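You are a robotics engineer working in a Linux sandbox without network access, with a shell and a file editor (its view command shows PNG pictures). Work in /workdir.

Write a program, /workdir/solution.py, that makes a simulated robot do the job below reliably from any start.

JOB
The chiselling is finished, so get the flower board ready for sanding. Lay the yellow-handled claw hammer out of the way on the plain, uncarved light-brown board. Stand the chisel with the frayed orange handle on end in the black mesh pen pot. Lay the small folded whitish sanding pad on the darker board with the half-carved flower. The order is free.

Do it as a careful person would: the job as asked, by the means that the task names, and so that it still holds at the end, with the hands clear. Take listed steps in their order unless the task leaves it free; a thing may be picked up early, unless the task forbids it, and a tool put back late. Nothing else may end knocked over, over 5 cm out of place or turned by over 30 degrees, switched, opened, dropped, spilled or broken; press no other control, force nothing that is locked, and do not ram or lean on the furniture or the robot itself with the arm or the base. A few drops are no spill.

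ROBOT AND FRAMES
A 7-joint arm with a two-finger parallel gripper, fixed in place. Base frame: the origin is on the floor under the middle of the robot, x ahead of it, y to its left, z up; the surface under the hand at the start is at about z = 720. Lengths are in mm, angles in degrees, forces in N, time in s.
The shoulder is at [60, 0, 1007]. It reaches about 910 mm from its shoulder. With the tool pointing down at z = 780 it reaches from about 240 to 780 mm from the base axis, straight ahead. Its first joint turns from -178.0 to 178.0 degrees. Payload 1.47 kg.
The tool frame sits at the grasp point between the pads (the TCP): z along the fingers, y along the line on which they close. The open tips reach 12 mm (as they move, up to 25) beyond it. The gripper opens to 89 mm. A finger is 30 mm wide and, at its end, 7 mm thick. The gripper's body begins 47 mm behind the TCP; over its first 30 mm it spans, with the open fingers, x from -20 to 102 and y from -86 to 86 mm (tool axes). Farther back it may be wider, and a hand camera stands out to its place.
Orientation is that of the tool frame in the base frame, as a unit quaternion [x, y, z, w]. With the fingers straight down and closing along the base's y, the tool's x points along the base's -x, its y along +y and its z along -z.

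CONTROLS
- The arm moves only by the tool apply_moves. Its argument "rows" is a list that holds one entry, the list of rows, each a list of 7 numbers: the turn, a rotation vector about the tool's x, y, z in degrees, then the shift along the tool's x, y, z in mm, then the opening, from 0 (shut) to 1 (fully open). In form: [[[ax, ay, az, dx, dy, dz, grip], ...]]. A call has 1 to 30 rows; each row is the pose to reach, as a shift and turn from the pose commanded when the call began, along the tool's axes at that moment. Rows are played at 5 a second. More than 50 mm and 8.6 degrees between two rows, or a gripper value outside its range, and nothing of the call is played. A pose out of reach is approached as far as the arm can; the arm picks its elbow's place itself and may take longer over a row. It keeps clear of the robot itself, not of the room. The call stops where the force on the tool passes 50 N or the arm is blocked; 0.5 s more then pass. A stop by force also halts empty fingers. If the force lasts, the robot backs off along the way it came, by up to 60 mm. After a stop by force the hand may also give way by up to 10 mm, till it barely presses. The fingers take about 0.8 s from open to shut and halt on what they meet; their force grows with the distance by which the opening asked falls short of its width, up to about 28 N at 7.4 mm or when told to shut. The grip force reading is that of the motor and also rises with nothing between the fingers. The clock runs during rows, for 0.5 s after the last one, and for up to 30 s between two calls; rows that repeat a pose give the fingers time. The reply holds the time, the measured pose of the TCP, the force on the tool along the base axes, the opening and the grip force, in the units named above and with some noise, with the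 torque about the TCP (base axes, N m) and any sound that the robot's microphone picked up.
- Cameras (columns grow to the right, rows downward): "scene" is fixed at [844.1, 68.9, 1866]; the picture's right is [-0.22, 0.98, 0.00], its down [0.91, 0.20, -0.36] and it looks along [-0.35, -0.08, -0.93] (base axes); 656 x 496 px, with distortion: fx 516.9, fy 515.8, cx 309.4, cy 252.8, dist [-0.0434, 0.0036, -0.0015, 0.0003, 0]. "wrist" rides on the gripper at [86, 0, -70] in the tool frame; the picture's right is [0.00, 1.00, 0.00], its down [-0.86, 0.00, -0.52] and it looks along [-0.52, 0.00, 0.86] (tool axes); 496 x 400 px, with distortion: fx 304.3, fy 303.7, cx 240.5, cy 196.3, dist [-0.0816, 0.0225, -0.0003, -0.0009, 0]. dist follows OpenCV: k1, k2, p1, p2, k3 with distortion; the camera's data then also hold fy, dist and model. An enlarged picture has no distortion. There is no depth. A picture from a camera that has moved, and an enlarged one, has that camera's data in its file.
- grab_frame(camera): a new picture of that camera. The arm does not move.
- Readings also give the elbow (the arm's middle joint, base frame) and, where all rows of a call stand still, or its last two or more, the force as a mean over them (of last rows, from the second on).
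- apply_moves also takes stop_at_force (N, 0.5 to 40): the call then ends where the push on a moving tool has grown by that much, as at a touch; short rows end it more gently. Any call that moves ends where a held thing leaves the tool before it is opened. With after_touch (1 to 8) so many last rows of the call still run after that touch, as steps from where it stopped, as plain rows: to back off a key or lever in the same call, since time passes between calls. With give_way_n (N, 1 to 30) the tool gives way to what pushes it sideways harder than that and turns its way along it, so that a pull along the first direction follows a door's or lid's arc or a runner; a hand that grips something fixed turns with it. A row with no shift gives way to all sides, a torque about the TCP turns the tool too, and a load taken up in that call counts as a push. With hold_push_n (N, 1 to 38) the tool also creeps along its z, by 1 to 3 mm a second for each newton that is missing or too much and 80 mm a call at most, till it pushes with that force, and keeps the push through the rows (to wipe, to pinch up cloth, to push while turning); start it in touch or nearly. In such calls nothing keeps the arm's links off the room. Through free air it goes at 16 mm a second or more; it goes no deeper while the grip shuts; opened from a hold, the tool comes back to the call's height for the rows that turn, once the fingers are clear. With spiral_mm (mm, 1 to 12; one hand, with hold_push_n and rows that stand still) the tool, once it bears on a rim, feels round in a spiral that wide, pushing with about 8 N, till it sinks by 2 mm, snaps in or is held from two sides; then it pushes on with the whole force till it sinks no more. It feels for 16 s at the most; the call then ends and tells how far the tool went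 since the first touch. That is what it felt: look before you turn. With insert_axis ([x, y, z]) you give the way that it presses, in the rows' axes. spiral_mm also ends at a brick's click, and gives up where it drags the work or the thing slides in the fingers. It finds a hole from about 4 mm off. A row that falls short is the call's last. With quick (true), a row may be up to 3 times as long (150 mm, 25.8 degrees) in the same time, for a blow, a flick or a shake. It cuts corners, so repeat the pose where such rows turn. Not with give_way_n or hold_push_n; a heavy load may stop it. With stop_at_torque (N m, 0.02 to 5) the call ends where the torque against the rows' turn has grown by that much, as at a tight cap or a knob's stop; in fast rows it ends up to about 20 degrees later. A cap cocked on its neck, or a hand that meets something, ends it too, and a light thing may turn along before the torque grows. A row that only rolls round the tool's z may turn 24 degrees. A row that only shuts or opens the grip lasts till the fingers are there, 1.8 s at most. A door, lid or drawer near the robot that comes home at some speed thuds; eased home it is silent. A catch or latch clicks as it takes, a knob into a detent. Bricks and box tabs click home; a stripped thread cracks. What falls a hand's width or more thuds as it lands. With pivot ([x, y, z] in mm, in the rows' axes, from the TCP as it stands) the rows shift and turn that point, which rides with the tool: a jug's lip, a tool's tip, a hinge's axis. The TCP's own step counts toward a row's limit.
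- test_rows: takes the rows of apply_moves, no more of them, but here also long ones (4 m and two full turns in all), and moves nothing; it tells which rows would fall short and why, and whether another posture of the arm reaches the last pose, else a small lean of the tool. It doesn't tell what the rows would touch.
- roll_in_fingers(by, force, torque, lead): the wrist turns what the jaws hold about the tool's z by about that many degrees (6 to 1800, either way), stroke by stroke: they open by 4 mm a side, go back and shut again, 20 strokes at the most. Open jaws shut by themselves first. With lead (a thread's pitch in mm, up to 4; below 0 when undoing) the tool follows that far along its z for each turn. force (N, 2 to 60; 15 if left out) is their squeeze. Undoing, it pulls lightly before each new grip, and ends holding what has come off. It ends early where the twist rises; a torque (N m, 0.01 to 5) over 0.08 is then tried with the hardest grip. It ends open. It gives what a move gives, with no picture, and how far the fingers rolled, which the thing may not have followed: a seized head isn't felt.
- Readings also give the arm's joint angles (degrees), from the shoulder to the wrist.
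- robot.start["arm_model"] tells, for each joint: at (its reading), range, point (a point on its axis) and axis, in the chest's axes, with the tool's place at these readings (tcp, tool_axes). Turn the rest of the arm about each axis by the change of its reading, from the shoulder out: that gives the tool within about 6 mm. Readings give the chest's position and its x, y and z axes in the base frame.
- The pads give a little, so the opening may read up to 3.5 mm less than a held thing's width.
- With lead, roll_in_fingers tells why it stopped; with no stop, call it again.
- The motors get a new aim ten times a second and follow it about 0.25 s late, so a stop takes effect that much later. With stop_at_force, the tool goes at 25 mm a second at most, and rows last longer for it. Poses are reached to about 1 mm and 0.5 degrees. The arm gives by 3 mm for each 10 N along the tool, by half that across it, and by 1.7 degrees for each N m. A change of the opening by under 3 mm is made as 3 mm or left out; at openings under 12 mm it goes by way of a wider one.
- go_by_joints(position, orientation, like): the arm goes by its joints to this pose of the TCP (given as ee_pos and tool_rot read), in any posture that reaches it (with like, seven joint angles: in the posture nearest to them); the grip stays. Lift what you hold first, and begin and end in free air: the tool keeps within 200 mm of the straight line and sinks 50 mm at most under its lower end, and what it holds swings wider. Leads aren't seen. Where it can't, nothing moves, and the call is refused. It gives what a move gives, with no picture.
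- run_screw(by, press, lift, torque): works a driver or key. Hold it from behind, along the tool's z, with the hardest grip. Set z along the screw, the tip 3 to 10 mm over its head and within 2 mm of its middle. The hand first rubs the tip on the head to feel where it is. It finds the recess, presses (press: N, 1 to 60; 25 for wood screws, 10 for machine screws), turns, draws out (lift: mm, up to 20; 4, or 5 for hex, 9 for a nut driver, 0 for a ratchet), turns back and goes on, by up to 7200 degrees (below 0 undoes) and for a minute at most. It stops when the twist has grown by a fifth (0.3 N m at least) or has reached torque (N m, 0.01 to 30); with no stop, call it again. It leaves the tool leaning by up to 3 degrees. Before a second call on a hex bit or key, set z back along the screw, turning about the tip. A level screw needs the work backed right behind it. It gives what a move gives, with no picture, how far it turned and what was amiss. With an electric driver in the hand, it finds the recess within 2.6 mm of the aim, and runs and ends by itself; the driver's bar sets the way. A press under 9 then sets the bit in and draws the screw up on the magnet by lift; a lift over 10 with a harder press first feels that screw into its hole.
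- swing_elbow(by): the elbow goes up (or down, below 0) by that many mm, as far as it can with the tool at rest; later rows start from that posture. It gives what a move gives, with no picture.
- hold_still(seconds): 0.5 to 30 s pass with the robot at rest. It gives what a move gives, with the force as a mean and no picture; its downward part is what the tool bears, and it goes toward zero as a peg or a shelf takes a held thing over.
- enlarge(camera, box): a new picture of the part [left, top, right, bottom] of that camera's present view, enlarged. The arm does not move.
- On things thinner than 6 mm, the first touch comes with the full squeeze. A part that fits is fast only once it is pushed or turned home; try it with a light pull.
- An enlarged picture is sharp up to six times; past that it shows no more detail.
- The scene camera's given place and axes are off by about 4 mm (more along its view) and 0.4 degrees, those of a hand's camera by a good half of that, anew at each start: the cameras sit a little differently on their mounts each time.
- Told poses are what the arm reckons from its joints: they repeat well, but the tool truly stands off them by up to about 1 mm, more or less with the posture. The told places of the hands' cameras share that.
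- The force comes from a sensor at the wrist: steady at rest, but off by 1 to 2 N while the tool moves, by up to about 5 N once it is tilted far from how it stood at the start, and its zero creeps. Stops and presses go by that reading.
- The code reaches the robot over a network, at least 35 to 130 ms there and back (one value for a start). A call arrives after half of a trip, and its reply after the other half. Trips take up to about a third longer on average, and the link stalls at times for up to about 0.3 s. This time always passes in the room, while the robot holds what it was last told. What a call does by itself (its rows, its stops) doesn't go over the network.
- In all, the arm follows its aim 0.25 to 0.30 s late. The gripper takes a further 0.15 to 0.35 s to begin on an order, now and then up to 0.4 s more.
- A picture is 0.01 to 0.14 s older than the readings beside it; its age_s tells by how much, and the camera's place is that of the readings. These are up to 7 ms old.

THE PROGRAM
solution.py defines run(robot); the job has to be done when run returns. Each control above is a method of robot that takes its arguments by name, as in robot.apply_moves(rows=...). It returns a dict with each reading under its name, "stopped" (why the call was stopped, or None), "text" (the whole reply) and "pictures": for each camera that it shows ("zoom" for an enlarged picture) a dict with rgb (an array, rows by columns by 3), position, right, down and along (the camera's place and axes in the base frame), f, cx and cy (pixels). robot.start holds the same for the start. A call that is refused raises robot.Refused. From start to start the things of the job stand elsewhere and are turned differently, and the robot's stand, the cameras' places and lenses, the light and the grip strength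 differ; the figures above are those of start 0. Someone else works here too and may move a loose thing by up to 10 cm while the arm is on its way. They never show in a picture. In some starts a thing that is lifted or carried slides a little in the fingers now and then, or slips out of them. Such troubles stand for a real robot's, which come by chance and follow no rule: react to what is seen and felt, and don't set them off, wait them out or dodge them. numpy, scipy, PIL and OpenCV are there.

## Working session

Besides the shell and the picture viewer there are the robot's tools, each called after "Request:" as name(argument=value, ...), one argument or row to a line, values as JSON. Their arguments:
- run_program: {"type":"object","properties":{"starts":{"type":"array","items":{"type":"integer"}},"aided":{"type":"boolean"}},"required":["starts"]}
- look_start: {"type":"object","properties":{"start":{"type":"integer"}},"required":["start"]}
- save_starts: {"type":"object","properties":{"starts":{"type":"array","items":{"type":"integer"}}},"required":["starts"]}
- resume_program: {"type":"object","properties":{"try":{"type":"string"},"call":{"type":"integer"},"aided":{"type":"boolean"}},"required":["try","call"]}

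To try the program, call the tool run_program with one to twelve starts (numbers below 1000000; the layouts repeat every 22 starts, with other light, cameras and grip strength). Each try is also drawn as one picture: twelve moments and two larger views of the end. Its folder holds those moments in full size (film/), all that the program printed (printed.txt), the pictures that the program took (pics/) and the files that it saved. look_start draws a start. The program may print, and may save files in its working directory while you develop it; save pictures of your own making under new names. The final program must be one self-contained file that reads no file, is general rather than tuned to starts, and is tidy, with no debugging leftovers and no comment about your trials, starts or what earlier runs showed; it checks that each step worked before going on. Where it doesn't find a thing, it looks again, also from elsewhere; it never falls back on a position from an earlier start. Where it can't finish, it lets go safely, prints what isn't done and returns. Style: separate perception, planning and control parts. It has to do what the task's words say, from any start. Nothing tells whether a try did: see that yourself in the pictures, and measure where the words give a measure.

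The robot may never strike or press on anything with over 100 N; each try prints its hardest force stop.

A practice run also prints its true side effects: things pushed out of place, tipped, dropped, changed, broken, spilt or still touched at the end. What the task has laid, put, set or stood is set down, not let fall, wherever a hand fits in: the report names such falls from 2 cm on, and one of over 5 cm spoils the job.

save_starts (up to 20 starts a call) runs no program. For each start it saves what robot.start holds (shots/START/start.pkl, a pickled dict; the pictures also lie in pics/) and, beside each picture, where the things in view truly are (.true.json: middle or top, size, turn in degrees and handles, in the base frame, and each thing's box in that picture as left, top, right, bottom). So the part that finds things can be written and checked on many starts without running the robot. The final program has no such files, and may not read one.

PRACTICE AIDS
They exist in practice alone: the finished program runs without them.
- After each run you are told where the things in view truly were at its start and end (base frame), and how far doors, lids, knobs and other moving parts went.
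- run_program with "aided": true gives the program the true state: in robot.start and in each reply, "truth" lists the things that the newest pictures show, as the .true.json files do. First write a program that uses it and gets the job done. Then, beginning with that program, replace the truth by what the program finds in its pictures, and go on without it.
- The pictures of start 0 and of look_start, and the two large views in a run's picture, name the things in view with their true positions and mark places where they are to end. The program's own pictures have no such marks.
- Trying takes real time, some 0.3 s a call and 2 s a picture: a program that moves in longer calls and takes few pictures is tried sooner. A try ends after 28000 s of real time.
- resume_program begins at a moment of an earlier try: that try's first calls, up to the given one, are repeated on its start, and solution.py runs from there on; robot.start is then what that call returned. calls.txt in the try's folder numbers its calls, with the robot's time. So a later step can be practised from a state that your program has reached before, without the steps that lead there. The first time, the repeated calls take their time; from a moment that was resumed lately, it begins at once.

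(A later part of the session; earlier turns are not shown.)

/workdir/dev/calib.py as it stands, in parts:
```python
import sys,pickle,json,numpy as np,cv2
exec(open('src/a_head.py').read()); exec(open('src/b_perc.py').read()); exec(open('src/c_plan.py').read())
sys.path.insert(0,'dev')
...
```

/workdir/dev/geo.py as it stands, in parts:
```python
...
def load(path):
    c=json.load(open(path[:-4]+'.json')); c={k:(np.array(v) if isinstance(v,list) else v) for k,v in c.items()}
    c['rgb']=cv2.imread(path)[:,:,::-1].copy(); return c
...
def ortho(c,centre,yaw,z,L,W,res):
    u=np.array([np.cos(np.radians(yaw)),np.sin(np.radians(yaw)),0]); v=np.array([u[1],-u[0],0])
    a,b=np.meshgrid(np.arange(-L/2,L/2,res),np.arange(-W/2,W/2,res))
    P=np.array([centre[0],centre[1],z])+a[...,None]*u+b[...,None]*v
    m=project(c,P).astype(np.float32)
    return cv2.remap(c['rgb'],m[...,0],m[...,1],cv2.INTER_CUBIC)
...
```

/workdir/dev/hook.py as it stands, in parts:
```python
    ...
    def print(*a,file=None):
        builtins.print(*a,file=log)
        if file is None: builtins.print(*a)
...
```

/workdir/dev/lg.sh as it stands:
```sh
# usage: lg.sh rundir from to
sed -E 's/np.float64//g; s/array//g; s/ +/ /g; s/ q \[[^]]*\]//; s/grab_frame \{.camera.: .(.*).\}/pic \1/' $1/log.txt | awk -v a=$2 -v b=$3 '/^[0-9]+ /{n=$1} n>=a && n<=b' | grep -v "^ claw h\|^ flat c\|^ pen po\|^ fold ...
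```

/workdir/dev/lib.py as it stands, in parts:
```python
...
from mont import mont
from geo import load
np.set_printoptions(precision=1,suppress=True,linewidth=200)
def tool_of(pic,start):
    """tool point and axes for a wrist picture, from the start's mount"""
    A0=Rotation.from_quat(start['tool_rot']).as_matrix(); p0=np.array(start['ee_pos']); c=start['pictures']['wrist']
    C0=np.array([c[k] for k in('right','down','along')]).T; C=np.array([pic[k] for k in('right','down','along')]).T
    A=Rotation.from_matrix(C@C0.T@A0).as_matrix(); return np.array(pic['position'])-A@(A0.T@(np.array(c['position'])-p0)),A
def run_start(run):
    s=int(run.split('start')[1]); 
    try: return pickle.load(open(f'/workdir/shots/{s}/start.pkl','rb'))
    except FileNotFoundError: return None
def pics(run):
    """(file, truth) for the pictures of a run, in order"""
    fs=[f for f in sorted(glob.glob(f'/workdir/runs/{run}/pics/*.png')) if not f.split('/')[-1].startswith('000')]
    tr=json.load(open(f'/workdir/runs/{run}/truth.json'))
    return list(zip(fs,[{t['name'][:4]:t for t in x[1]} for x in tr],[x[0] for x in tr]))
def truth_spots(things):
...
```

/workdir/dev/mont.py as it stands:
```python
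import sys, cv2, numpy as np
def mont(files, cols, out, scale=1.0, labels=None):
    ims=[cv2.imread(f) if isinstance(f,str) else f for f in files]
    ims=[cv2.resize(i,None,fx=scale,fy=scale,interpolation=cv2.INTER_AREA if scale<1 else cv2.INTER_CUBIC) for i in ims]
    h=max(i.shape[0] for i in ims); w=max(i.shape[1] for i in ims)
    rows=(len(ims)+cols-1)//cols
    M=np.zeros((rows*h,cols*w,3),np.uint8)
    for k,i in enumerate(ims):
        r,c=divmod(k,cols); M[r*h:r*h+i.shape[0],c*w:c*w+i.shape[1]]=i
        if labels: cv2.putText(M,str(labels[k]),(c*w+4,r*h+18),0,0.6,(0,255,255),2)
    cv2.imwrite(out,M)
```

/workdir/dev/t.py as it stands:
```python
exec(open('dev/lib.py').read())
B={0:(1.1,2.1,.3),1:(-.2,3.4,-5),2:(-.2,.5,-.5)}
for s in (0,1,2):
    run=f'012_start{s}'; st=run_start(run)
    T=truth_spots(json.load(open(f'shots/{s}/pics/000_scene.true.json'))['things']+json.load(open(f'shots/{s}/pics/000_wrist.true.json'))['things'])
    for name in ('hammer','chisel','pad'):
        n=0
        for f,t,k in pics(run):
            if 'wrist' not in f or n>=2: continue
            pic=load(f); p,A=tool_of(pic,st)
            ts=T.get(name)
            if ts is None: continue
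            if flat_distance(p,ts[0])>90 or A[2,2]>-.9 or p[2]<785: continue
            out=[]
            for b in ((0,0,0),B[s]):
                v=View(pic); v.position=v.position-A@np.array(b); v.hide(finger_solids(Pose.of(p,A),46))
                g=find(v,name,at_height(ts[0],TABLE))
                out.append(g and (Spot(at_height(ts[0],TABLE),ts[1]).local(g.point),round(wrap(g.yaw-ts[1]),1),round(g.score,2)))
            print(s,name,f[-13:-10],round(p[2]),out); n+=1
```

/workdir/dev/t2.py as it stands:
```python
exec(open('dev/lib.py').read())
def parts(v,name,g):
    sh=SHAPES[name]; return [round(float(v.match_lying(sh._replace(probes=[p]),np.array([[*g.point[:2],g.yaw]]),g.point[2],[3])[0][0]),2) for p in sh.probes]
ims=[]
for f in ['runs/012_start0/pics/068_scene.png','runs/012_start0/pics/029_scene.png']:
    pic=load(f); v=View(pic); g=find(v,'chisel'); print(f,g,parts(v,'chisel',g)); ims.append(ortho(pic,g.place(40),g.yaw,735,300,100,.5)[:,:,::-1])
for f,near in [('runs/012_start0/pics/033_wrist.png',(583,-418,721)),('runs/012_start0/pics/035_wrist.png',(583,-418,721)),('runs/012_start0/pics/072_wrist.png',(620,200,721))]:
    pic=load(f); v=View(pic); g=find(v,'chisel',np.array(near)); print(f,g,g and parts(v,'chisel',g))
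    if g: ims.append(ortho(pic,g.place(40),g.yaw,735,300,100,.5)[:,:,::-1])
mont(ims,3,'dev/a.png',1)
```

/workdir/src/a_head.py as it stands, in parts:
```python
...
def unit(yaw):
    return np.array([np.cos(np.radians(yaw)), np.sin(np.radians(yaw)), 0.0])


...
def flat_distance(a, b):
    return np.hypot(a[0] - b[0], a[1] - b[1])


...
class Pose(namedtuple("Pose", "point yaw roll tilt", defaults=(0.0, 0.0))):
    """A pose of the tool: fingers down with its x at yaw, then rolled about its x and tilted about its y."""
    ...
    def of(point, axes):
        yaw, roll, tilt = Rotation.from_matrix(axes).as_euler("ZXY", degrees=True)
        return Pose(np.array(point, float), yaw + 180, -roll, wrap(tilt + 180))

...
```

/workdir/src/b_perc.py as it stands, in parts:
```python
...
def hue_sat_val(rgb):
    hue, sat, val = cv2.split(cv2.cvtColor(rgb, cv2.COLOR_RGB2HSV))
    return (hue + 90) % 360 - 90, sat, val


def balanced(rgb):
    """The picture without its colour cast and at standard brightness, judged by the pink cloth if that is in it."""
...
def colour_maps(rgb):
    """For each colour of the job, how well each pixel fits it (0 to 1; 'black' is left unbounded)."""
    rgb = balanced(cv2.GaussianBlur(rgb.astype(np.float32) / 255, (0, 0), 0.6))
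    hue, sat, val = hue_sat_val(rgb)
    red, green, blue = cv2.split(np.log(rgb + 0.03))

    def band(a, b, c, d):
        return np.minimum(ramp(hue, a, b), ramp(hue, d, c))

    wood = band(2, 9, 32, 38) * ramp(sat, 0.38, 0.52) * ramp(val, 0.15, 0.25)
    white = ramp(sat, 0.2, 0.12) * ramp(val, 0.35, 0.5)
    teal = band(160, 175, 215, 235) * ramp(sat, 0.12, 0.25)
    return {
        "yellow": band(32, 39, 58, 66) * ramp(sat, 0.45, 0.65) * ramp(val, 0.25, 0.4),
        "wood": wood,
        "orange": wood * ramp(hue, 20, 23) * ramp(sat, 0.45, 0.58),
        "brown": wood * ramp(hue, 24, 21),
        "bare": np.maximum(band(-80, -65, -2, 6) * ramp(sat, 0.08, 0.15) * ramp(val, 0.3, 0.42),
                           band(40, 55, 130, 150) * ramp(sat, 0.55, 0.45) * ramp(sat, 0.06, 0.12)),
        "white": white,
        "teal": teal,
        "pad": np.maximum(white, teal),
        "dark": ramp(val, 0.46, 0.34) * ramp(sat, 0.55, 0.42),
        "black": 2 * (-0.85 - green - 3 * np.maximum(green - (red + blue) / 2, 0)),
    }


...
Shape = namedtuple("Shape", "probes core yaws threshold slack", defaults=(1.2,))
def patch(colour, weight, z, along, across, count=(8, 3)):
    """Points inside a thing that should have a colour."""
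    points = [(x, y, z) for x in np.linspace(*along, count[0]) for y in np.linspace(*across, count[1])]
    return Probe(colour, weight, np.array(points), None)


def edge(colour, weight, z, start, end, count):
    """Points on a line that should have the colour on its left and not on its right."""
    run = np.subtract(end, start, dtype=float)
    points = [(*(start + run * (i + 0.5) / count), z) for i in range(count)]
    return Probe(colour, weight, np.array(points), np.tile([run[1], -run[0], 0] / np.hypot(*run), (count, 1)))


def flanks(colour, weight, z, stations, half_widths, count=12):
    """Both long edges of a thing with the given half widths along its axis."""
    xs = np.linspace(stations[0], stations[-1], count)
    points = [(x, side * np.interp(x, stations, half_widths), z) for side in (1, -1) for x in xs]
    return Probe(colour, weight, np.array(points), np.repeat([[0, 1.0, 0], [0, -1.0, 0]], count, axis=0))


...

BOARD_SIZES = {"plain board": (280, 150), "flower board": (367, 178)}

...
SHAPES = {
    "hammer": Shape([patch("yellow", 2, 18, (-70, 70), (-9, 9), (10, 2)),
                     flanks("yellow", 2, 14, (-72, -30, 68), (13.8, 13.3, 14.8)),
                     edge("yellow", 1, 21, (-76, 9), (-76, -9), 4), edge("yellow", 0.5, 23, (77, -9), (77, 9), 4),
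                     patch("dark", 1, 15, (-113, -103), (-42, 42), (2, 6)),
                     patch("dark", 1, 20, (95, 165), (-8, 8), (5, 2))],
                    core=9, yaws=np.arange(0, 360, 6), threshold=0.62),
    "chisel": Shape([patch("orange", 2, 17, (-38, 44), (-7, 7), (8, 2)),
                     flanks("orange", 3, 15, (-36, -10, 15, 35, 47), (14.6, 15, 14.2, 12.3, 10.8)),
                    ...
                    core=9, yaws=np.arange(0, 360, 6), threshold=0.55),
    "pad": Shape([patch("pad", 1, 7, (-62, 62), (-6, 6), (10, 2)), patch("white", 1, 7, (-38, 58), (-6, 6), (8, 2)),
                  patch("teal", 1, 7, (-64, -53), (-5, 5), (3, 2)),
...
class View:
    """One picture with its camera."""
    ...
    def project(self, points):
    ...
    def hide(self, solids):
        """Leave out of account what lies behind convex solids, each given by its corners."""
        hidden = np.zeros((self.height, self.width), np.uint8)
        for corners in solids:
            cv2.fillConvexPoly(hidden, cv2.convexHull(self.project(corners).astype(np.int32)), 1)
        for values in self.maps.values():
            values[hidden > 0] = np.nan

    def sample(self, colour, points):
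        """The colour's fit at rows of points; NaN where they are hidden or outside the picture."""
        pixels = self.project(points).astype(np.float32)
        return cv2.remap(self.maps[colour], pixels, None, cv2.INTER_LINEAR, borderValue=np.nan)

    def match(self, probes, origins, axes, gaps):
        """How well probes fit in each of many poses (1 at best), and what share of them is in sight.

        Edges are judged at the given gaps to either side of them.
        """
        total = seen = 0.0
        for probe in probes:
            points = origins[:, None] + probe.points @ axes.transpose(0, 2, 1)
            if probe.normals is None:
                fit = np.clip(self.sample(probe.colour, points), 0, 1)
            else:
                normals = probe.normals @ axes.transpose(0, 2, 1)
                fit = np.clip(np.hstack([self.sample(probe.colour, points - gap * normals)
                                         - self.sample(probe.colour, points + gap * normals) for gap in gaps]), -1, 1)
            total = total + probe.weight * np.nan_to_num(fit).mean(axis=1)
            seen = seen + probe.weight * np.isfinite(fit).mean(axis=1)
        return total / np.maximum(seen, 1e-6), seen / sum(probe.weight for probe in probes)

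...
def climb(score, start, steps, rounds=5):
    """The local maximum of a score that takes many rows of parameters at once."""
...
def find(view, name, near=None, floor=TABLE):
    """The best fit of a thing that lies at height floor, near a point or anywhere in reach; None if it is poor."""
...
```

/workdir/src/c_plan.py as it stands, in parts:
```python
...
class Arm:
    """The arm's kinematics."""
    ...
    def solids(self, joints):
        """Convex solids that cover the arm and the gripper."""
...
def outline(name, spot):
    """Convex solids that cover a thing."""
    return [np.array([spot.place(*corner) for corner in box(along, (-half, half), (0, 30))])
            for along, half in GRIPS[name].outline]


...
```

View /workdir/dev/a.png

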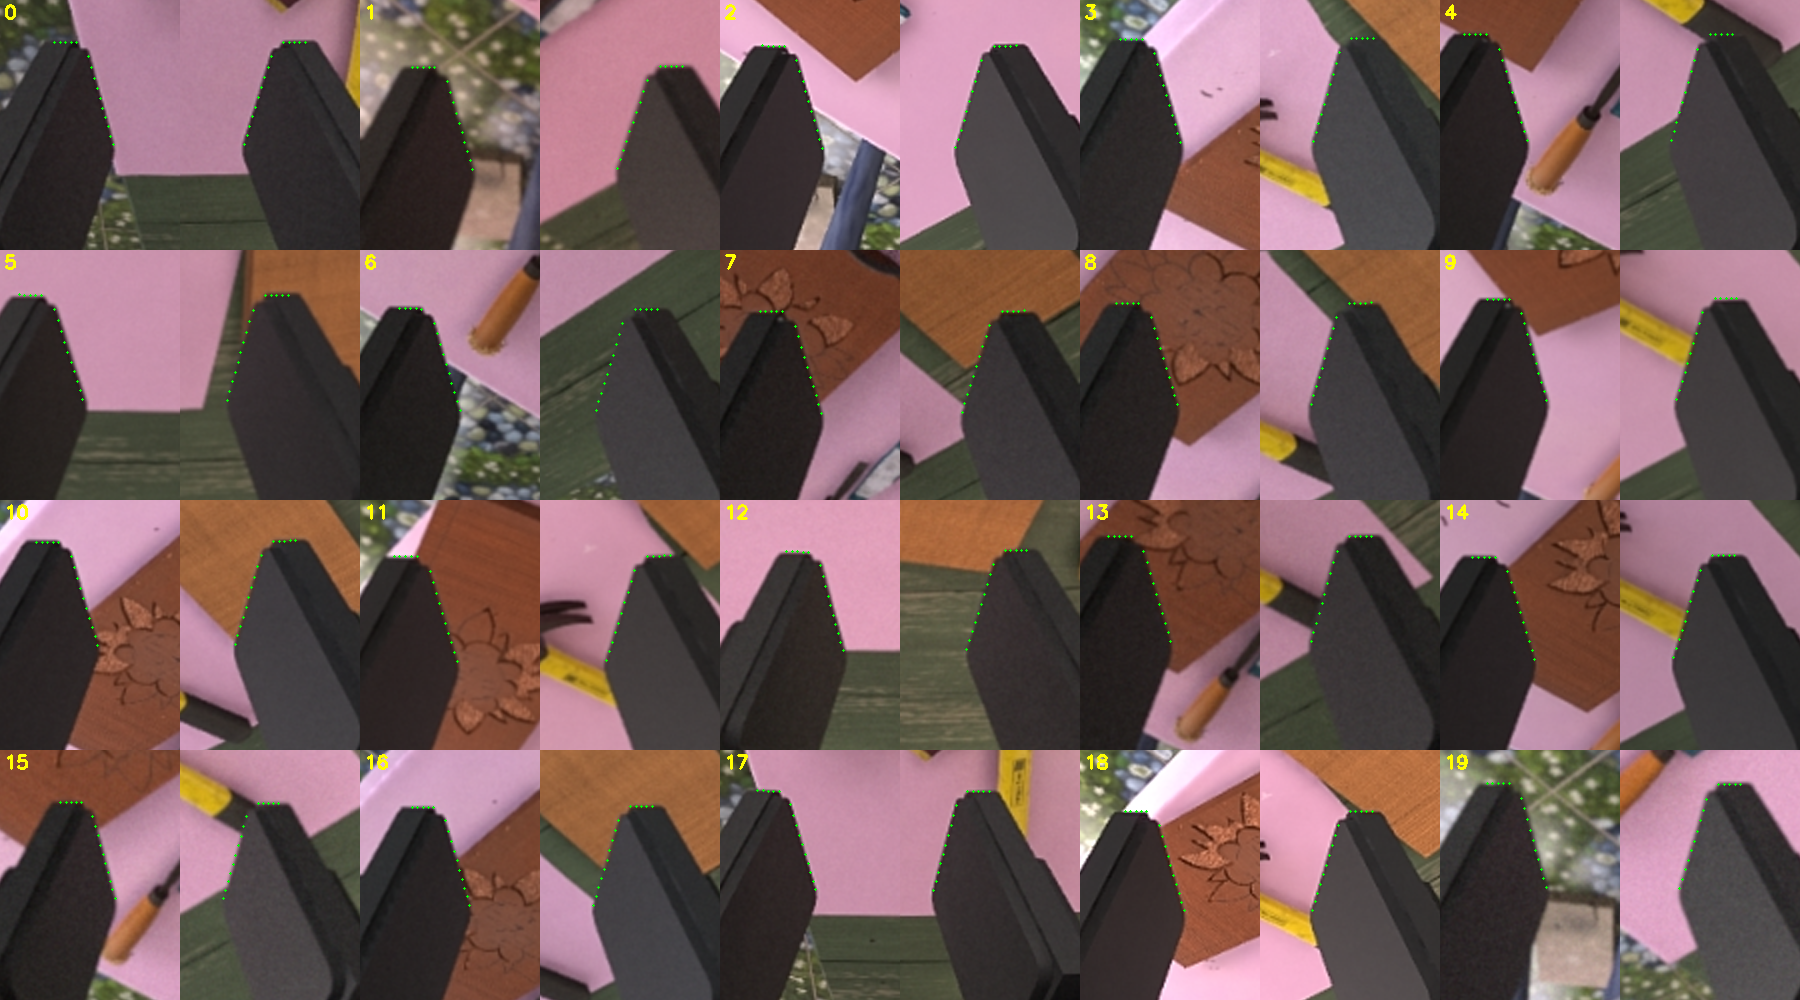

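```bash
cd /workdir && echo "    return o" >> dev/lib.py && tail -3 dev/lib.py | cut -c1-80 && sed -i 's/from geo import load/from geo import load, ortho/' dev/lib.py && python3 dev/t.py 2>&1 | sed 's/np.float64//g; s/array//g'; python3 dev/t2.py | sed 's/np.float64//g; s/array//g'
```

```text
        if n.startswith('folded'):
            C=np.array(t['corners']); a=C[0]+C[3]-C[1]-C[2]; o['pad']=(C.mean(0)
    return o
0 hammer 006 868 [(([ 0.6, -1.8]), (-0.4), (0.98)), (([-0.4,  0.3]), (-0.4), (0.98))]
0 hammer 008 794 [(([ 1.1, -2.3]), (-0.4), (0.91)), (([-0.4, -0.2]), (-0.4), (0.9))]
0 chisel 033 870 [(([-2.1,  1.8]), (1.6), (0.79)), (([-0.9, -0.3]), (1.8), (0.79))]
0 chisel 035 793 [(([-3.2,  6.4]), (-0.8), (0.69)), (([-1.9,  0.5]), (1.0), (0.74))]
0 pad 156 868 [(([-3.5,  3.4]), (0.1), (0.97)), (([-2.4,  1.6]), (-0.2), (0.95))]
0 pad 158 793 [(([-3.9,  3.1]), (-0.3), (0.98)), (([-2.8,  1. ]), (-0.3), (0.99))]
1 hammer 006 868 [(([-3.9, -3.2]), (-0.9), (0.99)), (([-1. ,  0.2]), (-0.4), (0.98))]
1 hammer 008 795 [(([-4.5, -2.6]), (0.0), (0.93)), (([0. , 0.4]), (-0.1), (0.87))]
1 chisel 099 867 [(([3.4, 3.5]), (1.6), (0.82)), (([0.2, 4.2]), (-0.8), (0.78))]
1 chisel 102 793 [(([4.8, 3.8]), (1.1), (0.74)), (([-0.6,  0.4]), (1.1), (0.75))]
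1 pad 288 867 [(([-1.5,  4.9]), (0.3), (0.91)), (([-2. ,  1.5]), (0.2), (0.98))]
1 pad 290 793 [(([-1.4,  4.5]), (0.2), (0.91)), (([-2.1,  1.4]), (-0.1), (0.98))]
2 hammer 006 869 [(([ 0.6, -0.1]), (-0.5), (0.95)), (([1. , 0.3]), (-0.4), (0.95))]
2 hammer 008 793 [(([2. , 0.1]), (-0.2), (0.87)), (([2.6, 0.5]), (-0.4), (0.87))]
2 chisel 033 871 [(([-1.5,  0. ]), (1.0), (0.9)), (([-1.8, -0.4]), (1.1), (0.9))]
2 chisel 035 796 [(([-1.8, -0.4]), (1.2), (0.77)), (([-2. , -0.5]), (0.4), (0.78))]
2 pad 179 869 [(([-1.8, -1.2]), (-0.2), (0.99)), (([-0.9, -1. ]), (-0.2), (0.99))]
2 pad 181 793 [(([-0.1, -0.9]), (-0.3), (0.98)), (([ 0.7, -0.7]), (-0.2), (0.97))]
runs/012_start0/pics/068_scene.png Spot(point=([704.1, 257.5, 721. ]), yaw=(-1.25), score=(0.7476769089698792)) [1.0, 0.45, 0.96, 0.0, 1.0]
runs/012_start0/pics/029_scene.png Spot(point=([ 582.6, -429.9,  721. ]), yaw=(98.5), score=(0.8912326097488403)) [0.94, 0.27, 0.76, 0.91, 0.99]
runs/012_start0/pics/033_wrist.png Spot(point=([ 578.2, -421.3,  721. ]), yaw=(98.375), score=(0.7704513072967529)) [0.95, 0.45, 1.0, 0.81, 1.0]
runs/012_start0/pics/035_wrist.png Spot(point=([ 578. , -422.6,  721. ]), yaw=(99.25), score=(0.6914590001106262)) [0.9, 0.45, 0.77, 0.71, 0.83]
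runs/012_start0/pics/072_wrist.png Spot(point=([695.1, 201. , 721. ]), yaw=(0.875), score=(0.747543215751648)) [1.0, 0.5, 0.99, 0.0, 0.99]
```

```bash
cd /workdir && cat > dev/t2.py <<'EOF'
exec(open('dev/lib.py').read())
ims=[]
def show(f,pt,yaw,z):
    pic=load(f); rgb=balanced(pic['rgb'].astype(np.float32)/255); pic['rgb']=rgb
    o=ortho(pic,pt+40*unit(yaw),yaw,z,260,80,.5); h,s,v=hue_sat_val(o)
    def m(x0,x1,y0,y1): sl=np.s_[int((y0+40)*2):int((y1+40)*2),int((x0+90)*2):int((x1+90)*2)]; return '%2.0f %.2f %.2f'%(np.median(h[sl]),np.median(s[sl]),np.median(v[sl]))
    print(f[5:16],f[-13:-4],'cap',m(-58,-48,-9,9),'| mid',m(-30,30,-5,5),'| e1',m(-30,15,10,13),'| e2',m(-30,15,-13,-10),'| out',m(-30,15,19,25),'| blade',m(80,140,-2,2))
    ims.append((np.clip(o,0,1)*255).astype(np.uint8)[:,:,::-1])
for run in ('012_start0','012_start1','012_start2'):
    seen=set()
    for f,t,k in pics(run):
        c=t.get('flat')
        if not c or c['tilt']>25 or c['centre'][2]>765: continue
        pic=load(f); pt=np.array(c['centre'])-44*unit(c['yaw']); uv=View(pic).project(pt)
        if not(60<uv[0]<440 and 40<uv[1]<260) and 'wrist' in f: continue
        key=(round(c['centre'][0]/30),round(c['centre'][1]/30),f[-9:-4])
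        if key in seen or ('wrist' in f and flat_distance(pic['position'],pt)>130): continue
        seen.add(key)
        if 'scene' in f:
            g=find(View(pic),'chisel',pt); pt=g.point if g else pt
        show(f,pt,c['yaw'],c['centre'][2]+2)
show('runs/012_start0/pics/068_scene.png',np.array([704.1,257.5,721]),-1,736)
show('runs/012_start0/pics/072_wrist.png',np.array([695.1,201,721]),1,736)
mont(ims,3,'dev/a.png',1)
EOF
python3 dev/t2.py
```

```text
dir/runs/01 002_scene cap 26 0.64 0.52 | mid 25 0.74 0.50 | e1 21 0.70 0.42 | e2 21 0.57 0.69 | out -18 0.31 0.51 | blade -1 0.33 0.20
dir/runs/01 033_wrist cap 29 0.51 0.66 | mid 24 0.69 0.52 | e1 11 0.51 0.44 | e2 25 0.69 0.65 | out -26 0.28 0.62 | blade 21 0.34 0.22
dir/runs/01 002_scene cap 26 0.68 0.52 | mid 25 0.73 0.54 | e1 22 0.69 0.44 | e2 18 0.52 0.69 | out -18 0.30 0.58 | blade  9 0.33 0.18
dir/runs/01 099_wrist cap 30 0.49 0.72 | mid 24 0.69 0.54 | e1 -2 0.35 0.51 | e2 27 0.79 0.65 | out -23 0.29 0.65 | blade -6 0.28 0.34
dir/runs/01 158_scene cap 25 0.70 0.49 | mid 25 0.73 0.53 | e1 21 0.68 0.44 | e2 19 0.54 0.68 | out -19 0.31 0.55 | blade  3 0.34 0.18
dir/runs/01 161_wrist cap 30 0.50 0.69 | mid 24 0.69 0.54 | e1  1 0.36 0.50 | e2 27 0.77 0.64 | out -23 0.29 0.64 | blade 12 0.34 0.28
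dir/runs/01 002_scene cap 29 0.56 0.61 | mid 27 0.75 0.59 | e1 24 0.69 0.46 | e2 22 0.62 0.65 | out -20 0.29 0.57 | blade 22 0.35 0.21
dir/runs/01 033_wrist cap 30 0.51 0.70 | mid 27 0.76 0.60 | e1 22 0.69 0.49 | e2 25 0.73 0.68 | out -24 0.28 0.65 | blade 25 0.37 0.30
dir/runs/01 116_scene cap 28 0.53 0.64 | mid 26 0.76 0.54 | e1 23 0.68 0.57 | e2 22 0.69 0.48 | out -17 0.32 0.54 | blade 23 0.34 0.20
dir/runs/01 119_wrist cap 28 0.54 0.64 | mid 26 0.75 0.57 | e1 26 0.78 0.59 | e2 22 0.65 0.54 | out -16 0.32 0.61 | blade 24 0.23 0.24
dir/runs/01 176_scene cap 29 0.53 0.63 | mid 26 0.77 0.55 | e1 21 0.71 0.53 | e2 22 0.62 0.53 | out -27 0.28 0.65 | blade 22 0.29 0.20
dir/runs/01 179_wrist cap 29 0.54 0.63 | mid 26 0.76 0.57 | e1 22 0.70 0.57 | e2 22 0.48 0.62 | out -27 0.27 0.73 | blade 27 0.25 0.21
012_start0/ 068_scene cap 25 0.66 0.50 | mid 25 0.65 0.50 | e1 25 0.58 0.43 | e2 25 0.65 0.55 | out 32 0.20 0.20 | blade 76 0.24 0.31
012_start0/ 072_wrist cap 26 0.66 0.54 | mid 25 0.65 0.56 | e1 25 0.65 0.57 | e2 26 0.65 0.40 | out 25 0.65 0.58 | blade 45 0.22 0.15
```

View /workdir/dev/a.png

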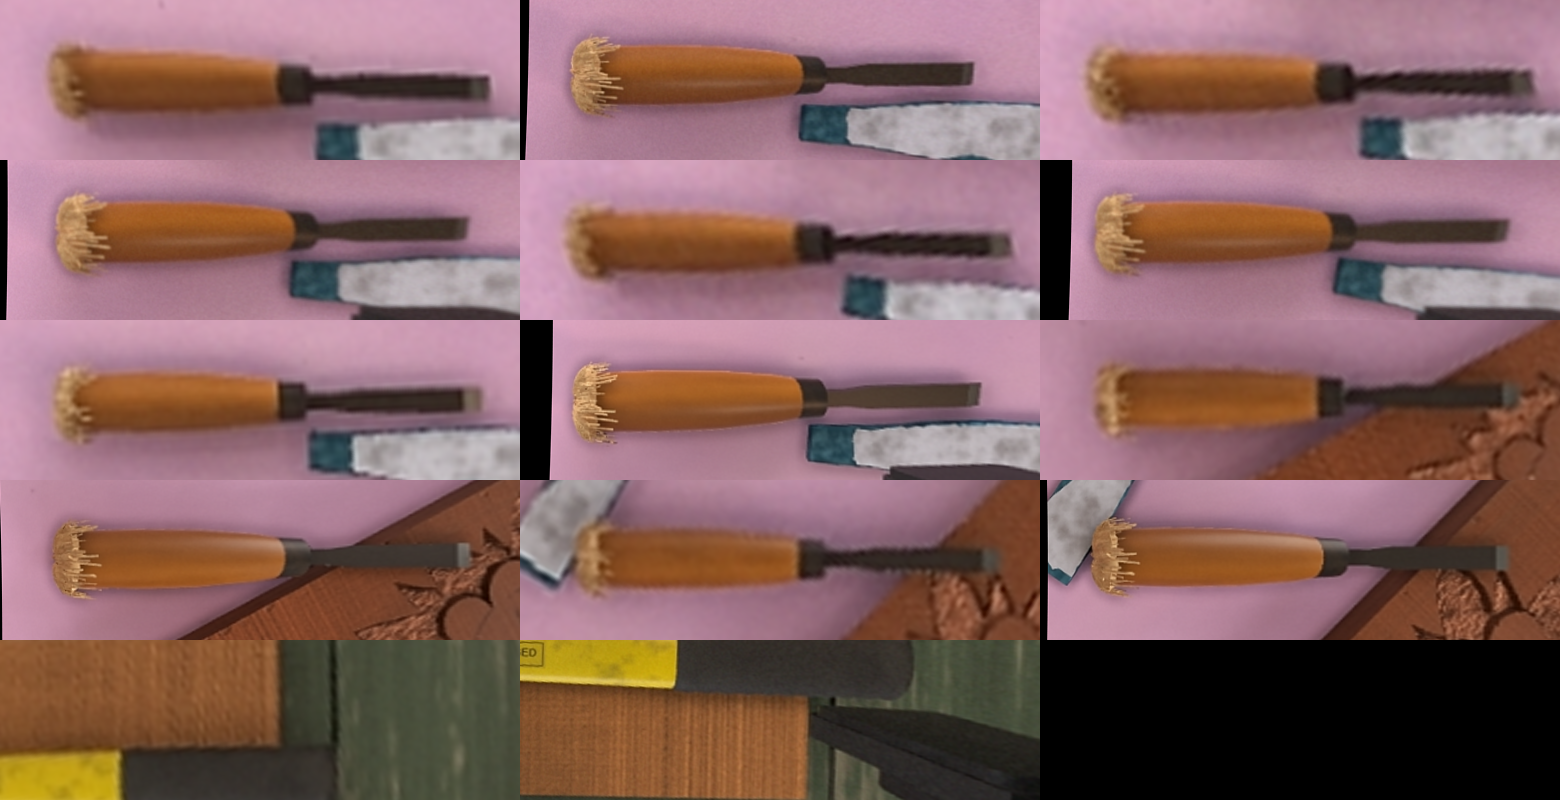

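```bash
cd /workdir && python3 - <<'EOF'
s=open('src/b_perc.py').read()
s=s.replace('''    """For each colour of the job, how well each pixel fits it (0 to 1; 'black' is left unbounded)."""''',
'''    """For each colour of the job, how well each pixel fits it (0 to 1; 'black' is left unbounded).

    'any' holds all three channels, for edges between whatever colours.
    """''')
s=s.replace('''    red, green, blue = cv2.split(np.log(rgb + 0.03))
''','''    tones = np.log(rgb + 0.03)
    red, green, blue = cv2.split(tones)
''')
s=s.replace('''(red + blue) / 2, 0)),
''','''(red + blue) / 2, 0)),
        "any": 2 * tones,
''')
s=s.replace('''                fit = np.clip(np.hstack([self.sample(probe.colour, points - gap * normals)
                                         - self.sample(probe.colour, points + gap * normals) for gap in gaps]), -1, 1)
''','''                step = np.hstack([self.sample(probe.colour, points - gap * normals)
                                  - self.sample(probe.colour, points + gap * normals) for gap in gaps])
                fit = np.tanh(np.linalg.norm(step, axis=2)) if probe.colour == "any" else np.clip(step, -1, 1)
''')
a=s.index('    "chisel": Shape('); b=s.index('    "pad": Shape(')
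s=s[:a]+'''    "chisel": Shape([patch("orange", 3, 17, (-38, 44), (-6, 6), (8, 2)), flanks("any", 3, 15, *HANDLE),
                     edge("orange", 1, 21, (50, -6), (50, 6), 4), edge("any", 1.5, 17, (-63, 9), (-63, -9), 4),
                     patch("dark", 1, 9, (60, 140), (-2, 2), (8, 2)), flanks("any", 2.5, 9, (75, 140), (4.5, 5.5), 8)],
                    core=9, yaws=np.arange(0, 360, 6), threshold=0.72),
'''+s[b:]
s=s.replace('''BOARD_SIZES = {''','''HANDLE = (-36, -10, 15, 35, 47), (14.6, 15, 14.2, 12.3, 10.8)       # the chisel's: stations and half widths
BOARD_SIZES = {''')
open('src/b_perc.py','w').write(s)
EOF
python3 dev/t.py 2>&1 | grep chisel | sed 's/np.float64//g; s/array//g'
cat > dev/t2.py <<'EOF'
exec(open('dev/lib.py').read())
SHAPES['chisel']=SHAPES['chisel']._replace(threshold=0)
R=[]
for s in range(40):
    st=pickle.load(open(f'shots/{s}/start.pkl','rb')); v=View(st['pictures']['scene']); v.hide(Arm(st).solids(st['joint angles']))
    T=truth_spots(json.load(open(f'shots/{s}/pics/000_scene.true.json'))['things'])
    g=find(v,'chisel')
    ok=g and 'chisel' in T and flat_distance(g.point,T['chisel'][0])<25
    if ok: v.hide(outline('chisel',g)); h=find(v,'chisel')
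    else: h=g
    R.append((s,round(g.score,2) if ok else None,h and round(h.score,2)))
print([r[1] for r in R]); print([r[2] for r in R])
for f,t,k in pics('012_start0')+pics('012_start2'):
    if 'scene' in f and k>20:
        g=find(View(load(f)),'chisel'); print(f[-30:-4],g and (g.point,round(g.score,2)), t.get('flat',{}).get('centre'))
EOF
python3 dev/t2.py | sed 's/np.float64//g; s/array//g'
```

```text
0 chisel 033 870 [(([-1.9,  2.9]), (-0.2), (0.95)), (([-0.1,  0.3]), (0.2), (0.94))]
0 chisel 035 793 [(([-2.1,  2.6]), (0.6), (0.91)), (([-0.8,  0.5]), (0.6), (0.91))]
1 chisel 099 867 [(([3.2, 3.8]), (0.9), (0.94)), (([0.7, 1.1]), (0.5), (0.95))]
1 chisel 102 793 [(([5.5, 3.8]), (0.8), (0.89)), (([0.3, 0.1]), (1.1), (0.92))]
2 chisel 033 871 [(([-1.1,  0.1]), (0.5), (0.95)), (([-1.2, -0.4]), (0.6), (0.95))]
2 chisel 035 796 [(([-0.2,  0.5]), (0.2), (0.93)), (([-0.7, -0.1]), (0.4), (0.93))]
[(0.97), (0.98), (0.96), (0.96), (0.97), (0.97), (0.98), (0.96), (0.94), (0.96), (0.97), (0.97), (0.97), (0.93), (0.95), (0.95), (0.98), (0.98), (0.94), (0.95), (0.97), (0.93), (0.98), (0.96), (0.96), (0.97), (0.97), (0.98), (0.96), (0.96), (0.96), (0.97), (0.97), (0.96), (0.96), (0.97), (0.96), (0.97), (0.98), (0.97)]
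[(0.7), (0.7), (0.71), (0.7), (0.7), (0.74), (0.73), (0.69), (0.7), (0.7), (0.67), (0.68), (0.74), (0.69), (0.7), (0.69), (0.72), (0.69), (0.71), (0.7), (0.69), (0.71), (0.69), (0.71), (0.71), (0.71), (0.71), (0.75), (0.7), (0.69), (0.71), (0.71), (0.68), (0.69), (0.74), (0.7), (0.69), (0.68), (0.7), (0.69)]
/012_start0/pics/029_scene (([ 583.9, -428.8,  721. ]), (0.97)) [576.0, -375.0, 734.0]
/012_start0/pics/048_scene (([616. , 265.4, 721. ]), (0.74)) [535.0, 256.0, 964.0]
/012_start0/pics/053_scene (([-38. , 225.4, 721. ]), (0.79)) [179.0, 185.0, 950.0]
/012_start0/pics/062_scene (([711.2, 180.6, 721. ]), (0.72)) None
/012_start0/pics/068_scene (([711.2, 180.6, 721. ]), (0.71)) None
/012_start0/pics/091_scene (([710.9, 180.8, 721. ]), (0.72)) None
/012_start0/pics/111_scene (([711.2, 180.6, 721. ]), (0.72)) None
/012_start0/pics/132_scene (([711.2, 180.6, 721. ]), (0.71)) None
/012_start0/pics/153_scene (([711.2, 180.6, 721. ]), (0.72)) None
/012_start0/pics/164_scene (([711.2, 180.6, 721. ]), (0.72)) None
/012_start0/pics/166_scene (([711.2, 180.4, 721. ]), (0.72)) None
/012_start0/pics/177_scene (([711.2, 180.6, 721. ]), (0.72)) None
/012_start2/pics/029_scene (([783.6, 190.8, 721. ]), (0.96)) [744.0, 213.0, 734.0]
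/012_start2/pics/047_scene (([442.8, 680.9, 721. ]), (0.71)) [409.0, 193.0, 966.0]
/012_start2/pics/050_scene (([442.2, 681.4, 721. ]), (0.71)) [410.0, 193.0, 967.0]
/012_start2/pics/053_scene (([442.2, 681.4, 721. ]), (0.71)) [409.0, 193.0, 967.0]
/012_start2/pics/056_scene (([442. , 681.6, 721. ]), (0.71)) [409.0, 194.0, 967.0]
/012_start2/pics/075_scene (([785.7, 189.8, 721. ]), (0.96)) [745.0, 212.0, 734.0]
/012_start2/pics/093_scene (([442. , 681.6, 721. ]), (0.71)) [412.0, 191.0, 966.0]
/012_start2/pics/096_scene (([442.6, 681.2, 721. ]), (0.71)) [412.0, 191.0, 966.0]
/012_start2/pics/099_scene (([442. , 681.6, 721. ]), (0.71)) [412.0, 191.0, 966.0]
/012_start2/pics/102_scene (([442. , 681.6, 721. ]), (0.71)) [413.0, 190.0, 967.0]
/012_start2/pics/116_scene (([542.9, 296.3, 721. ]), (0.93)) [549.0, 250.0, 740.0]
/012_start2/pics/132_scene (([442.2, 681.4, 721. ]), (0.71)) [419.0, 182.0, 967.0]
/012_start2/pics/135_scene (([442.6, 681.2, 721. ]), (0.71)) [419.0, 184.0, 967.0]
/012_start2/pics/138_scene (([442.4, 681.4, 721. ]), (0.71)) [420.0, 183.0, 967.0]
/012_start2/pics/141_scene (([442.4, 681.4, 721. ]), (0.71)) [419.0, 183.0, 967.0]
/012_start2/pics/158_scene (([543.6, 297.4, 721. ]), (0.93)) [550.0, 251.0, 740.0]
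/012_start2/pics/176_scene (([635.3, 244.6, 721. ]), (0.93)) [628.0, 197.0, 740.0]
/012_start2/pics/191_scene (([309.2, 608.7, 721. ]), (0.71)) [418.0, 184.0, 966.0]
/012_start2/pics/194_scene (([442.6, 681.2, 721. ]), (0.71)) [418.0, 182.0, 967.0]
/012_start2/pics/197_scene (([442.8, 681.1, 721. ]), (0.71)) [419.0, 183.0, 968.0]
/012_start2/pics/200_scene (([442. , 681.6, 721. ]), (0.71)) [418.0, 182.0, 967.0]
/012_start2/pics/216_scene (([630.8, 248.9, 721. ]), (0.94)) [624.0, 201.0, 740.0]
/012_start2/pics/227_scene (([442. , 681.8, 721. ]), (0.71)) [623.0, 201.0, 740.0]
/012_start2/pics/229_scene (([628. , 248.3, 721. ]), (0.94)) [623.0, 201.0, 740.0]
/012_start2/pics/239_scene (([628.2, 248.1, 721. ]), (0.95)) [623.0, 201.0, 740.0]
```

```bash
cd /workdir && sed -i 's/core=9, yaws=np.arange(0, 360, 6), threshold=0.72),/core=9, yaws=np.arange(0, 360, 6), threshold=0.78),/' src/b_perc.py && cat > dev/t3.py <<'EOF'
exec(open('dev/lib.py').read())
B={0:(1.1,2.1,.3),1:(-.2,3.4,-5),2:(-.2,.5,-.5)}
# frame: x along the axis to the tip, z toward the hand, origin at the handle's middle
P=[flanks("any",3,0,(-30,-10,15,35,46),(15.1,15.3,14.4,12.4,11.0),14), edge("wood",1.5,8,(50.5,-5),(50.5,5),5),
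   edge("any",1.5,0,(-63,8),(-63,-8),6), flanks("any",1,0,(-54,-46),(17,18.5),3), patch("wood",1,12,(-30,40),(-6,6),(6,2))]
def frames(rows):
    a=np.radians(rows[:,2]); z=np.zeros(len(a))
    X=np.column_stack([-np.cos(a),z,np.sin(a)]); Z=np.column_stack([-np.sin(a),z,-np.cos(a)]); Y=np.cross(Z,X)
    return np.column_stack([rows[:,0],z,rows[:,1]]),np.stack([X,Y,Z],-1)
ims=[]
for s in (0,1,2):
    run=f'012_start{s}'; st=run_start(run)
    for f,t,k in pics(run):
        c=t.get('flat')
        if 'wrist' not in f or not c or c['centre'][2]<765: continue
        pic=load(f); p,A=tool_of(pic,st)
        cen=A.T@(np.array(c['centre'])-p)
        if np.linalg.norm(cen)>60: continue
        v=View(pic); v.position=v.position-A@np.array(B[s])
        def score(rows,gaps):
            o,R=frames(rows); return v.match(P,p+o@A.T,A@R,gaps)[0]
        g=np.array(list(product(np.arange(-15,34,3.),np.arange(0,25,3.),np.arange(-24,33,3.))))
        b=g[np.argmax(score(g,[1.5,3]))]
        b=climb(lambda r:score(r,[.5,1,2]),b,[1.5,1.5,1.5],4)
        o,R=frames(b[None]); print(s,f[-13:-10],'tilt',round(Pose.of(p,A).tilt),'fit',b,round(score(b[None],[1.5])[0],2),'tip',(o[0]+149*R[0][:,0])[[0,2]],'cen',(o[0]+44*R[0][:,0])[[0,2]],'true cen',cen,'true tilt',c['tilt'])
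        im=pic['rgb'][:,:,::-1].copy()
        for pr in P:
            for u in v.project(p+(o[0]+pr.points@R[0].T)@A.T): cv2.circle(im,(int(u[0]+.5),int(u[1]+.5)),1,(0,255,0),-1)
        ims.append(im[40:,140:360])
mont(ims[::2][:16],8,'dev/a.png',1)
EOF
python3 dev/t3.py
```

```text
0 041 tilt 0 fit [ 7.7 11.6  2.2] 0.86 tip [-141.2   17.5] cen [-36.3  13.4] true cen [-37.6  -2.5  13.3] true tilt 4
0 049 tilt 87 fit [ 7.9 13.1  3.8] 0.81 tip [-140.8   22.9] cen [-36.  16.] true cen [-36.4   0.1  16.7] true tilt 93
0 052 tilt 87 fit [ 9.8 14.4 -0.2] 0.82 tip [-139.2   13.9] cen [-34.2  14.3] true cen [-32.5   0.1  13.4] true tilt 92
0 057 tilt 87 fit [26.8  2.4  2.1] 0.81 tip [-122.1    7.8] cen [-17.2   4. ] true cen [-32.    0.7  13.3] true tilt 92
1 124 tilt 0 fit [13.3 13.3  1.7] 0.82 tip [-135.6   17.7] cen [-30.7  14.6] true cen [-30.2  -2.5  14.3] true tilt 13
1 132 tilt 87 fit [ 14.2   5.1 -14.6] 0.7 tip [-129.9  -32.6] cen [-28.3  -6. ] true cen [-29.9  -1.3  15. ] true tilt 89
1 135 tilt 87 fit [12.6 17.1 -0.4] 0.73 tip [-136.4   16.1] cen [-31.4  16.8] true cen [-29.9  -1.4  15.8] true tilt 89
1 138 tilt 87 fit [12.4 17.6 -0.9] 0.73 tip [-136.6   15.2] cen [-31.6  16.9] true cen [-29.9  -1.4  15.9] true tilt 89
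1 141 tilt 87 fit [12.8 15.6  1.3] 0.74 tip [-136.2   19. ] cen [-31.2  16.6] true cen [-30.8  -1.4  14.8] true tilt 90
1 173 tilt 0 fit [12.9 14.6 -0.8] 0.81 tip [-136.    12.7] cen [-31.1  14. ] true cen [-29.8  -3.1  13.5] true tilt 9
1 179 tilt 86 fit [13.7  5.8 -9.2] 0.71 tip [-133.4  -18. ] cen [-29.7  -1.2] true cen [-29.3  -2.1  14. ] true tilt 89
1 182 tilt 86 fit [13.1 14.4  0.9] 0.72 tip [-135.9   16.9] cen [-30.9  15.2] true cen [-29.7  -1.6  14. ] true tilt 89
1 185 tilt 87 fit [ 13.5   5.4 -10.1] 0.68 tip [-133.2  -20.8] cen [-29.8  -2.3] true cen [-29.8  -1.5  14. ] true tilt 90
1 188 tilt 87 fit [14.2 11.1  4.5] 0.74 tip [-134.3   22.8] cen [-29.6  14.5] true cen [-29.5  -1.6  14.2] true tilt 90
1 215 tilt 0 fit [14.1 12.   1.5] 0.84 tip [-134.9   15.9] cen [-29.9  13.2] true cen [-30.   -2.3  13.5] true tilt 10
1 221 tilt 87 fit [ 16.7   3.6 -23.2] 0.69 tip [-120.2  -55.3] cen [-23.7 -13.8] true cen [-27.7  -0.5  20.8] true tilt 97
1 224 tilt 87 fit [ 16.7   3.4 -23.1] 0.69 tip [-120.4  -55. ] cen [-23.8 -13.9] true cen [-27.4  -0.2  20.7] true tilt 97
1 227 tilt 87 fit [ 16.7   3.4 -23.1] 0.69 tip [-120.4  -55. ] cen [-23.8 -13.9] true cen [-28.1   0.1  20.7] true tilt 97
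1 230 tilt 87 fit [ 16.7   3.6 -23.2] 0.71 tip [-120.2  -55.3] cen [-23.7 -13.8] true cen [-27.7   0.   20.4] true tilt 97
1 255 tilt 0 fit [13.1 13.1  1.3] 0.83 tip [-135.8   16.5] cen [-30.9  14.1] true cen [-30.4  -2.   13.8] true tilt 7
1 261 tilt 87 fit [13.7 11.6  3.9] 0.77 tip [-135.    21.9] cen [-30.2  14.6] true cen [-30.7   0.   14.4] true tilt 90
1 264 tilt 87 fit [12.4 14.6  0.8] 0.76 tip [-136.6   16.6] cen [-31.6  15.2] true cen [-30.2   0.   14.8] true tilt 90
1 267 tilt 87 fit [13.7 11.1  4.7] 0.78 tip [-134.8   23.2] cen [-30.2  14.7] true cen [-30.2  -0.9  14.4] true tilt 90
1 270 tilt 87 fit [13.7 11.2  4.3] 0.77 tip [-134.9   22.5] cen [-30.2  14.6] true cen [-30.2  -0.9  14.4] true tilt 90
2 041 tilt 5 fit [ 6.  19.7 -6.9] 0.87 tip [-141.9    1.7] cen [-37.7  14.4] true cen [-38.1   0.   13.2] true tilt 8
2 048 tilt 92 fit [11.6 16.7  1.3] 0.87 tip [-137.3   20.1] cen [-32.4  17.7] true cen [-36.8  -0.8  20.5] true tilt 95
2 051 tilt 92 fit [12.2 19.9 -3.4] 0.86 tip [-136.6   11.1] cen [-31.7  17.3] true cen [-36.6  -0.9  21.2] true tilt 96
2 054 tilt 92 fit [11.6 23.8 -8.2] 0.83 tip [-135.8    2.4] cen [-31.9  17.5] true cen [-36.7  -0.9  21.2] true tilt 96
2 057 tilt 91 fit [11.4 17.2  0.8] 0.87 tip [-137.5   19.2] cen [-32.6  17.8] true cen [-36.7  -1.1  21. ] true tilt 95
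2 087 tilt 6 fit [ 5.8 19.1 -6.8] 0.86 tip [-142.2    1.6] cen [-37.9  14. ] true cen [-38.8   0.1  12.7] true tilt 7
2 094 tilt 92 fit [11.8 18.  -6.2] 0.89 tip [-136.3    1.9] cen [-31.9  13.3] true cen [-38.1   0.   16.8] true tilt 92
2 097 tilt 92 fit [11.8 18.  -6.2] 0.88 tip [-136.3    1.9] cen [-31.9  13.3] true cen [-38.   -0.1  16.9] true tilt 92
2 100 tilt 92 fit [ 9.2 18.4 -4.5] 0.88 tip [-139.4    6.7] cen [-34.7  14.9] true cen [-37.8  -0.6  17.2] true tilt 92
2 103 tilt 92 fit [11.8 18.  -6.2] 0.89 tip [-136.3    1.9] cen [-31.9  13.3] true cen [-37.2  -0.3  16.8] true tilt 92
2 127 tilt 0 fit [ 9.6 10.3 -1.3] 0.78 tip [-139.4    6.9] cen [-34.4   9.3] true cen [-35.5  -1.    8.5] true tilt 1
2 133 tilt 87 fit [ 8.8 11.4 -2.8] 0.83 tip [-140.     4.1] cen [-35.1   9.3] true cen [-35.3  -1.3   9.4] true tilt 87
2 136 tilt 87 fit [ 9.  10.9 -2.2] 0.82 tip [-139.9    5. ] cen [-35.    9.1] true cen [-35.   -0.6   9.6] true tilt 87
2 139 tilt 87 fit [10.1  9.4 -1.1] 0.78 tip [-138.8    6.4] cen [-33.9   8.5] true cen [-35.   -0.9   9.2] true tilt 87
2 142 tilt 86 fit [-10.3  18.8   1.1] 0.8 tip [-159.3   21.7] cen [-54.3  19.6] true cen [-34.9  -1.3   9.3] true tilt 86
2 169 tilt 0 fit [  9.4   5.8 -16.1] 0.77 tip [-133.8  -35.6] cen [-32.9  -6.4] true cen [-36.7  -0.5   8.9] true tilt 1
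2 187 tilt 0 fit [ 8.2 11.8 -2.4] 0.79 tip [-140.6    5.5] cen [-35.7   9.9] true cen [-36.8   0.3   9.2] true tilt 1
2 192 tilt 87 fit [ 8.6 11.1 -2.8] 0.79 tip [-140.2    3.8] cen [-35.3   8.9] true cen [-36.    0.9   9.7] true tilt 86
2 195 tilt 87 fit [ 7.9 12.  -3.4] 0.83 tip [-140.9    3.2] cen [-36.    9.4] true cen [-35.8   0.2   9.3] true tilt 87
2 198 tilt 87 fit [ 8.6 11.1 -2.8] 0.79 tip [-140.2    3.8] cen [-35.3   8.9] true cen [-35.6   0.2   9.3] true tilt 86
2 201 tilt 87 fit [ 7.5 11.1 -2.1] 0.76 tip [-141.4    5.7] cen [-36.5   9.5] true cen [-35.8   0.2   9.2] true tilt 87
```

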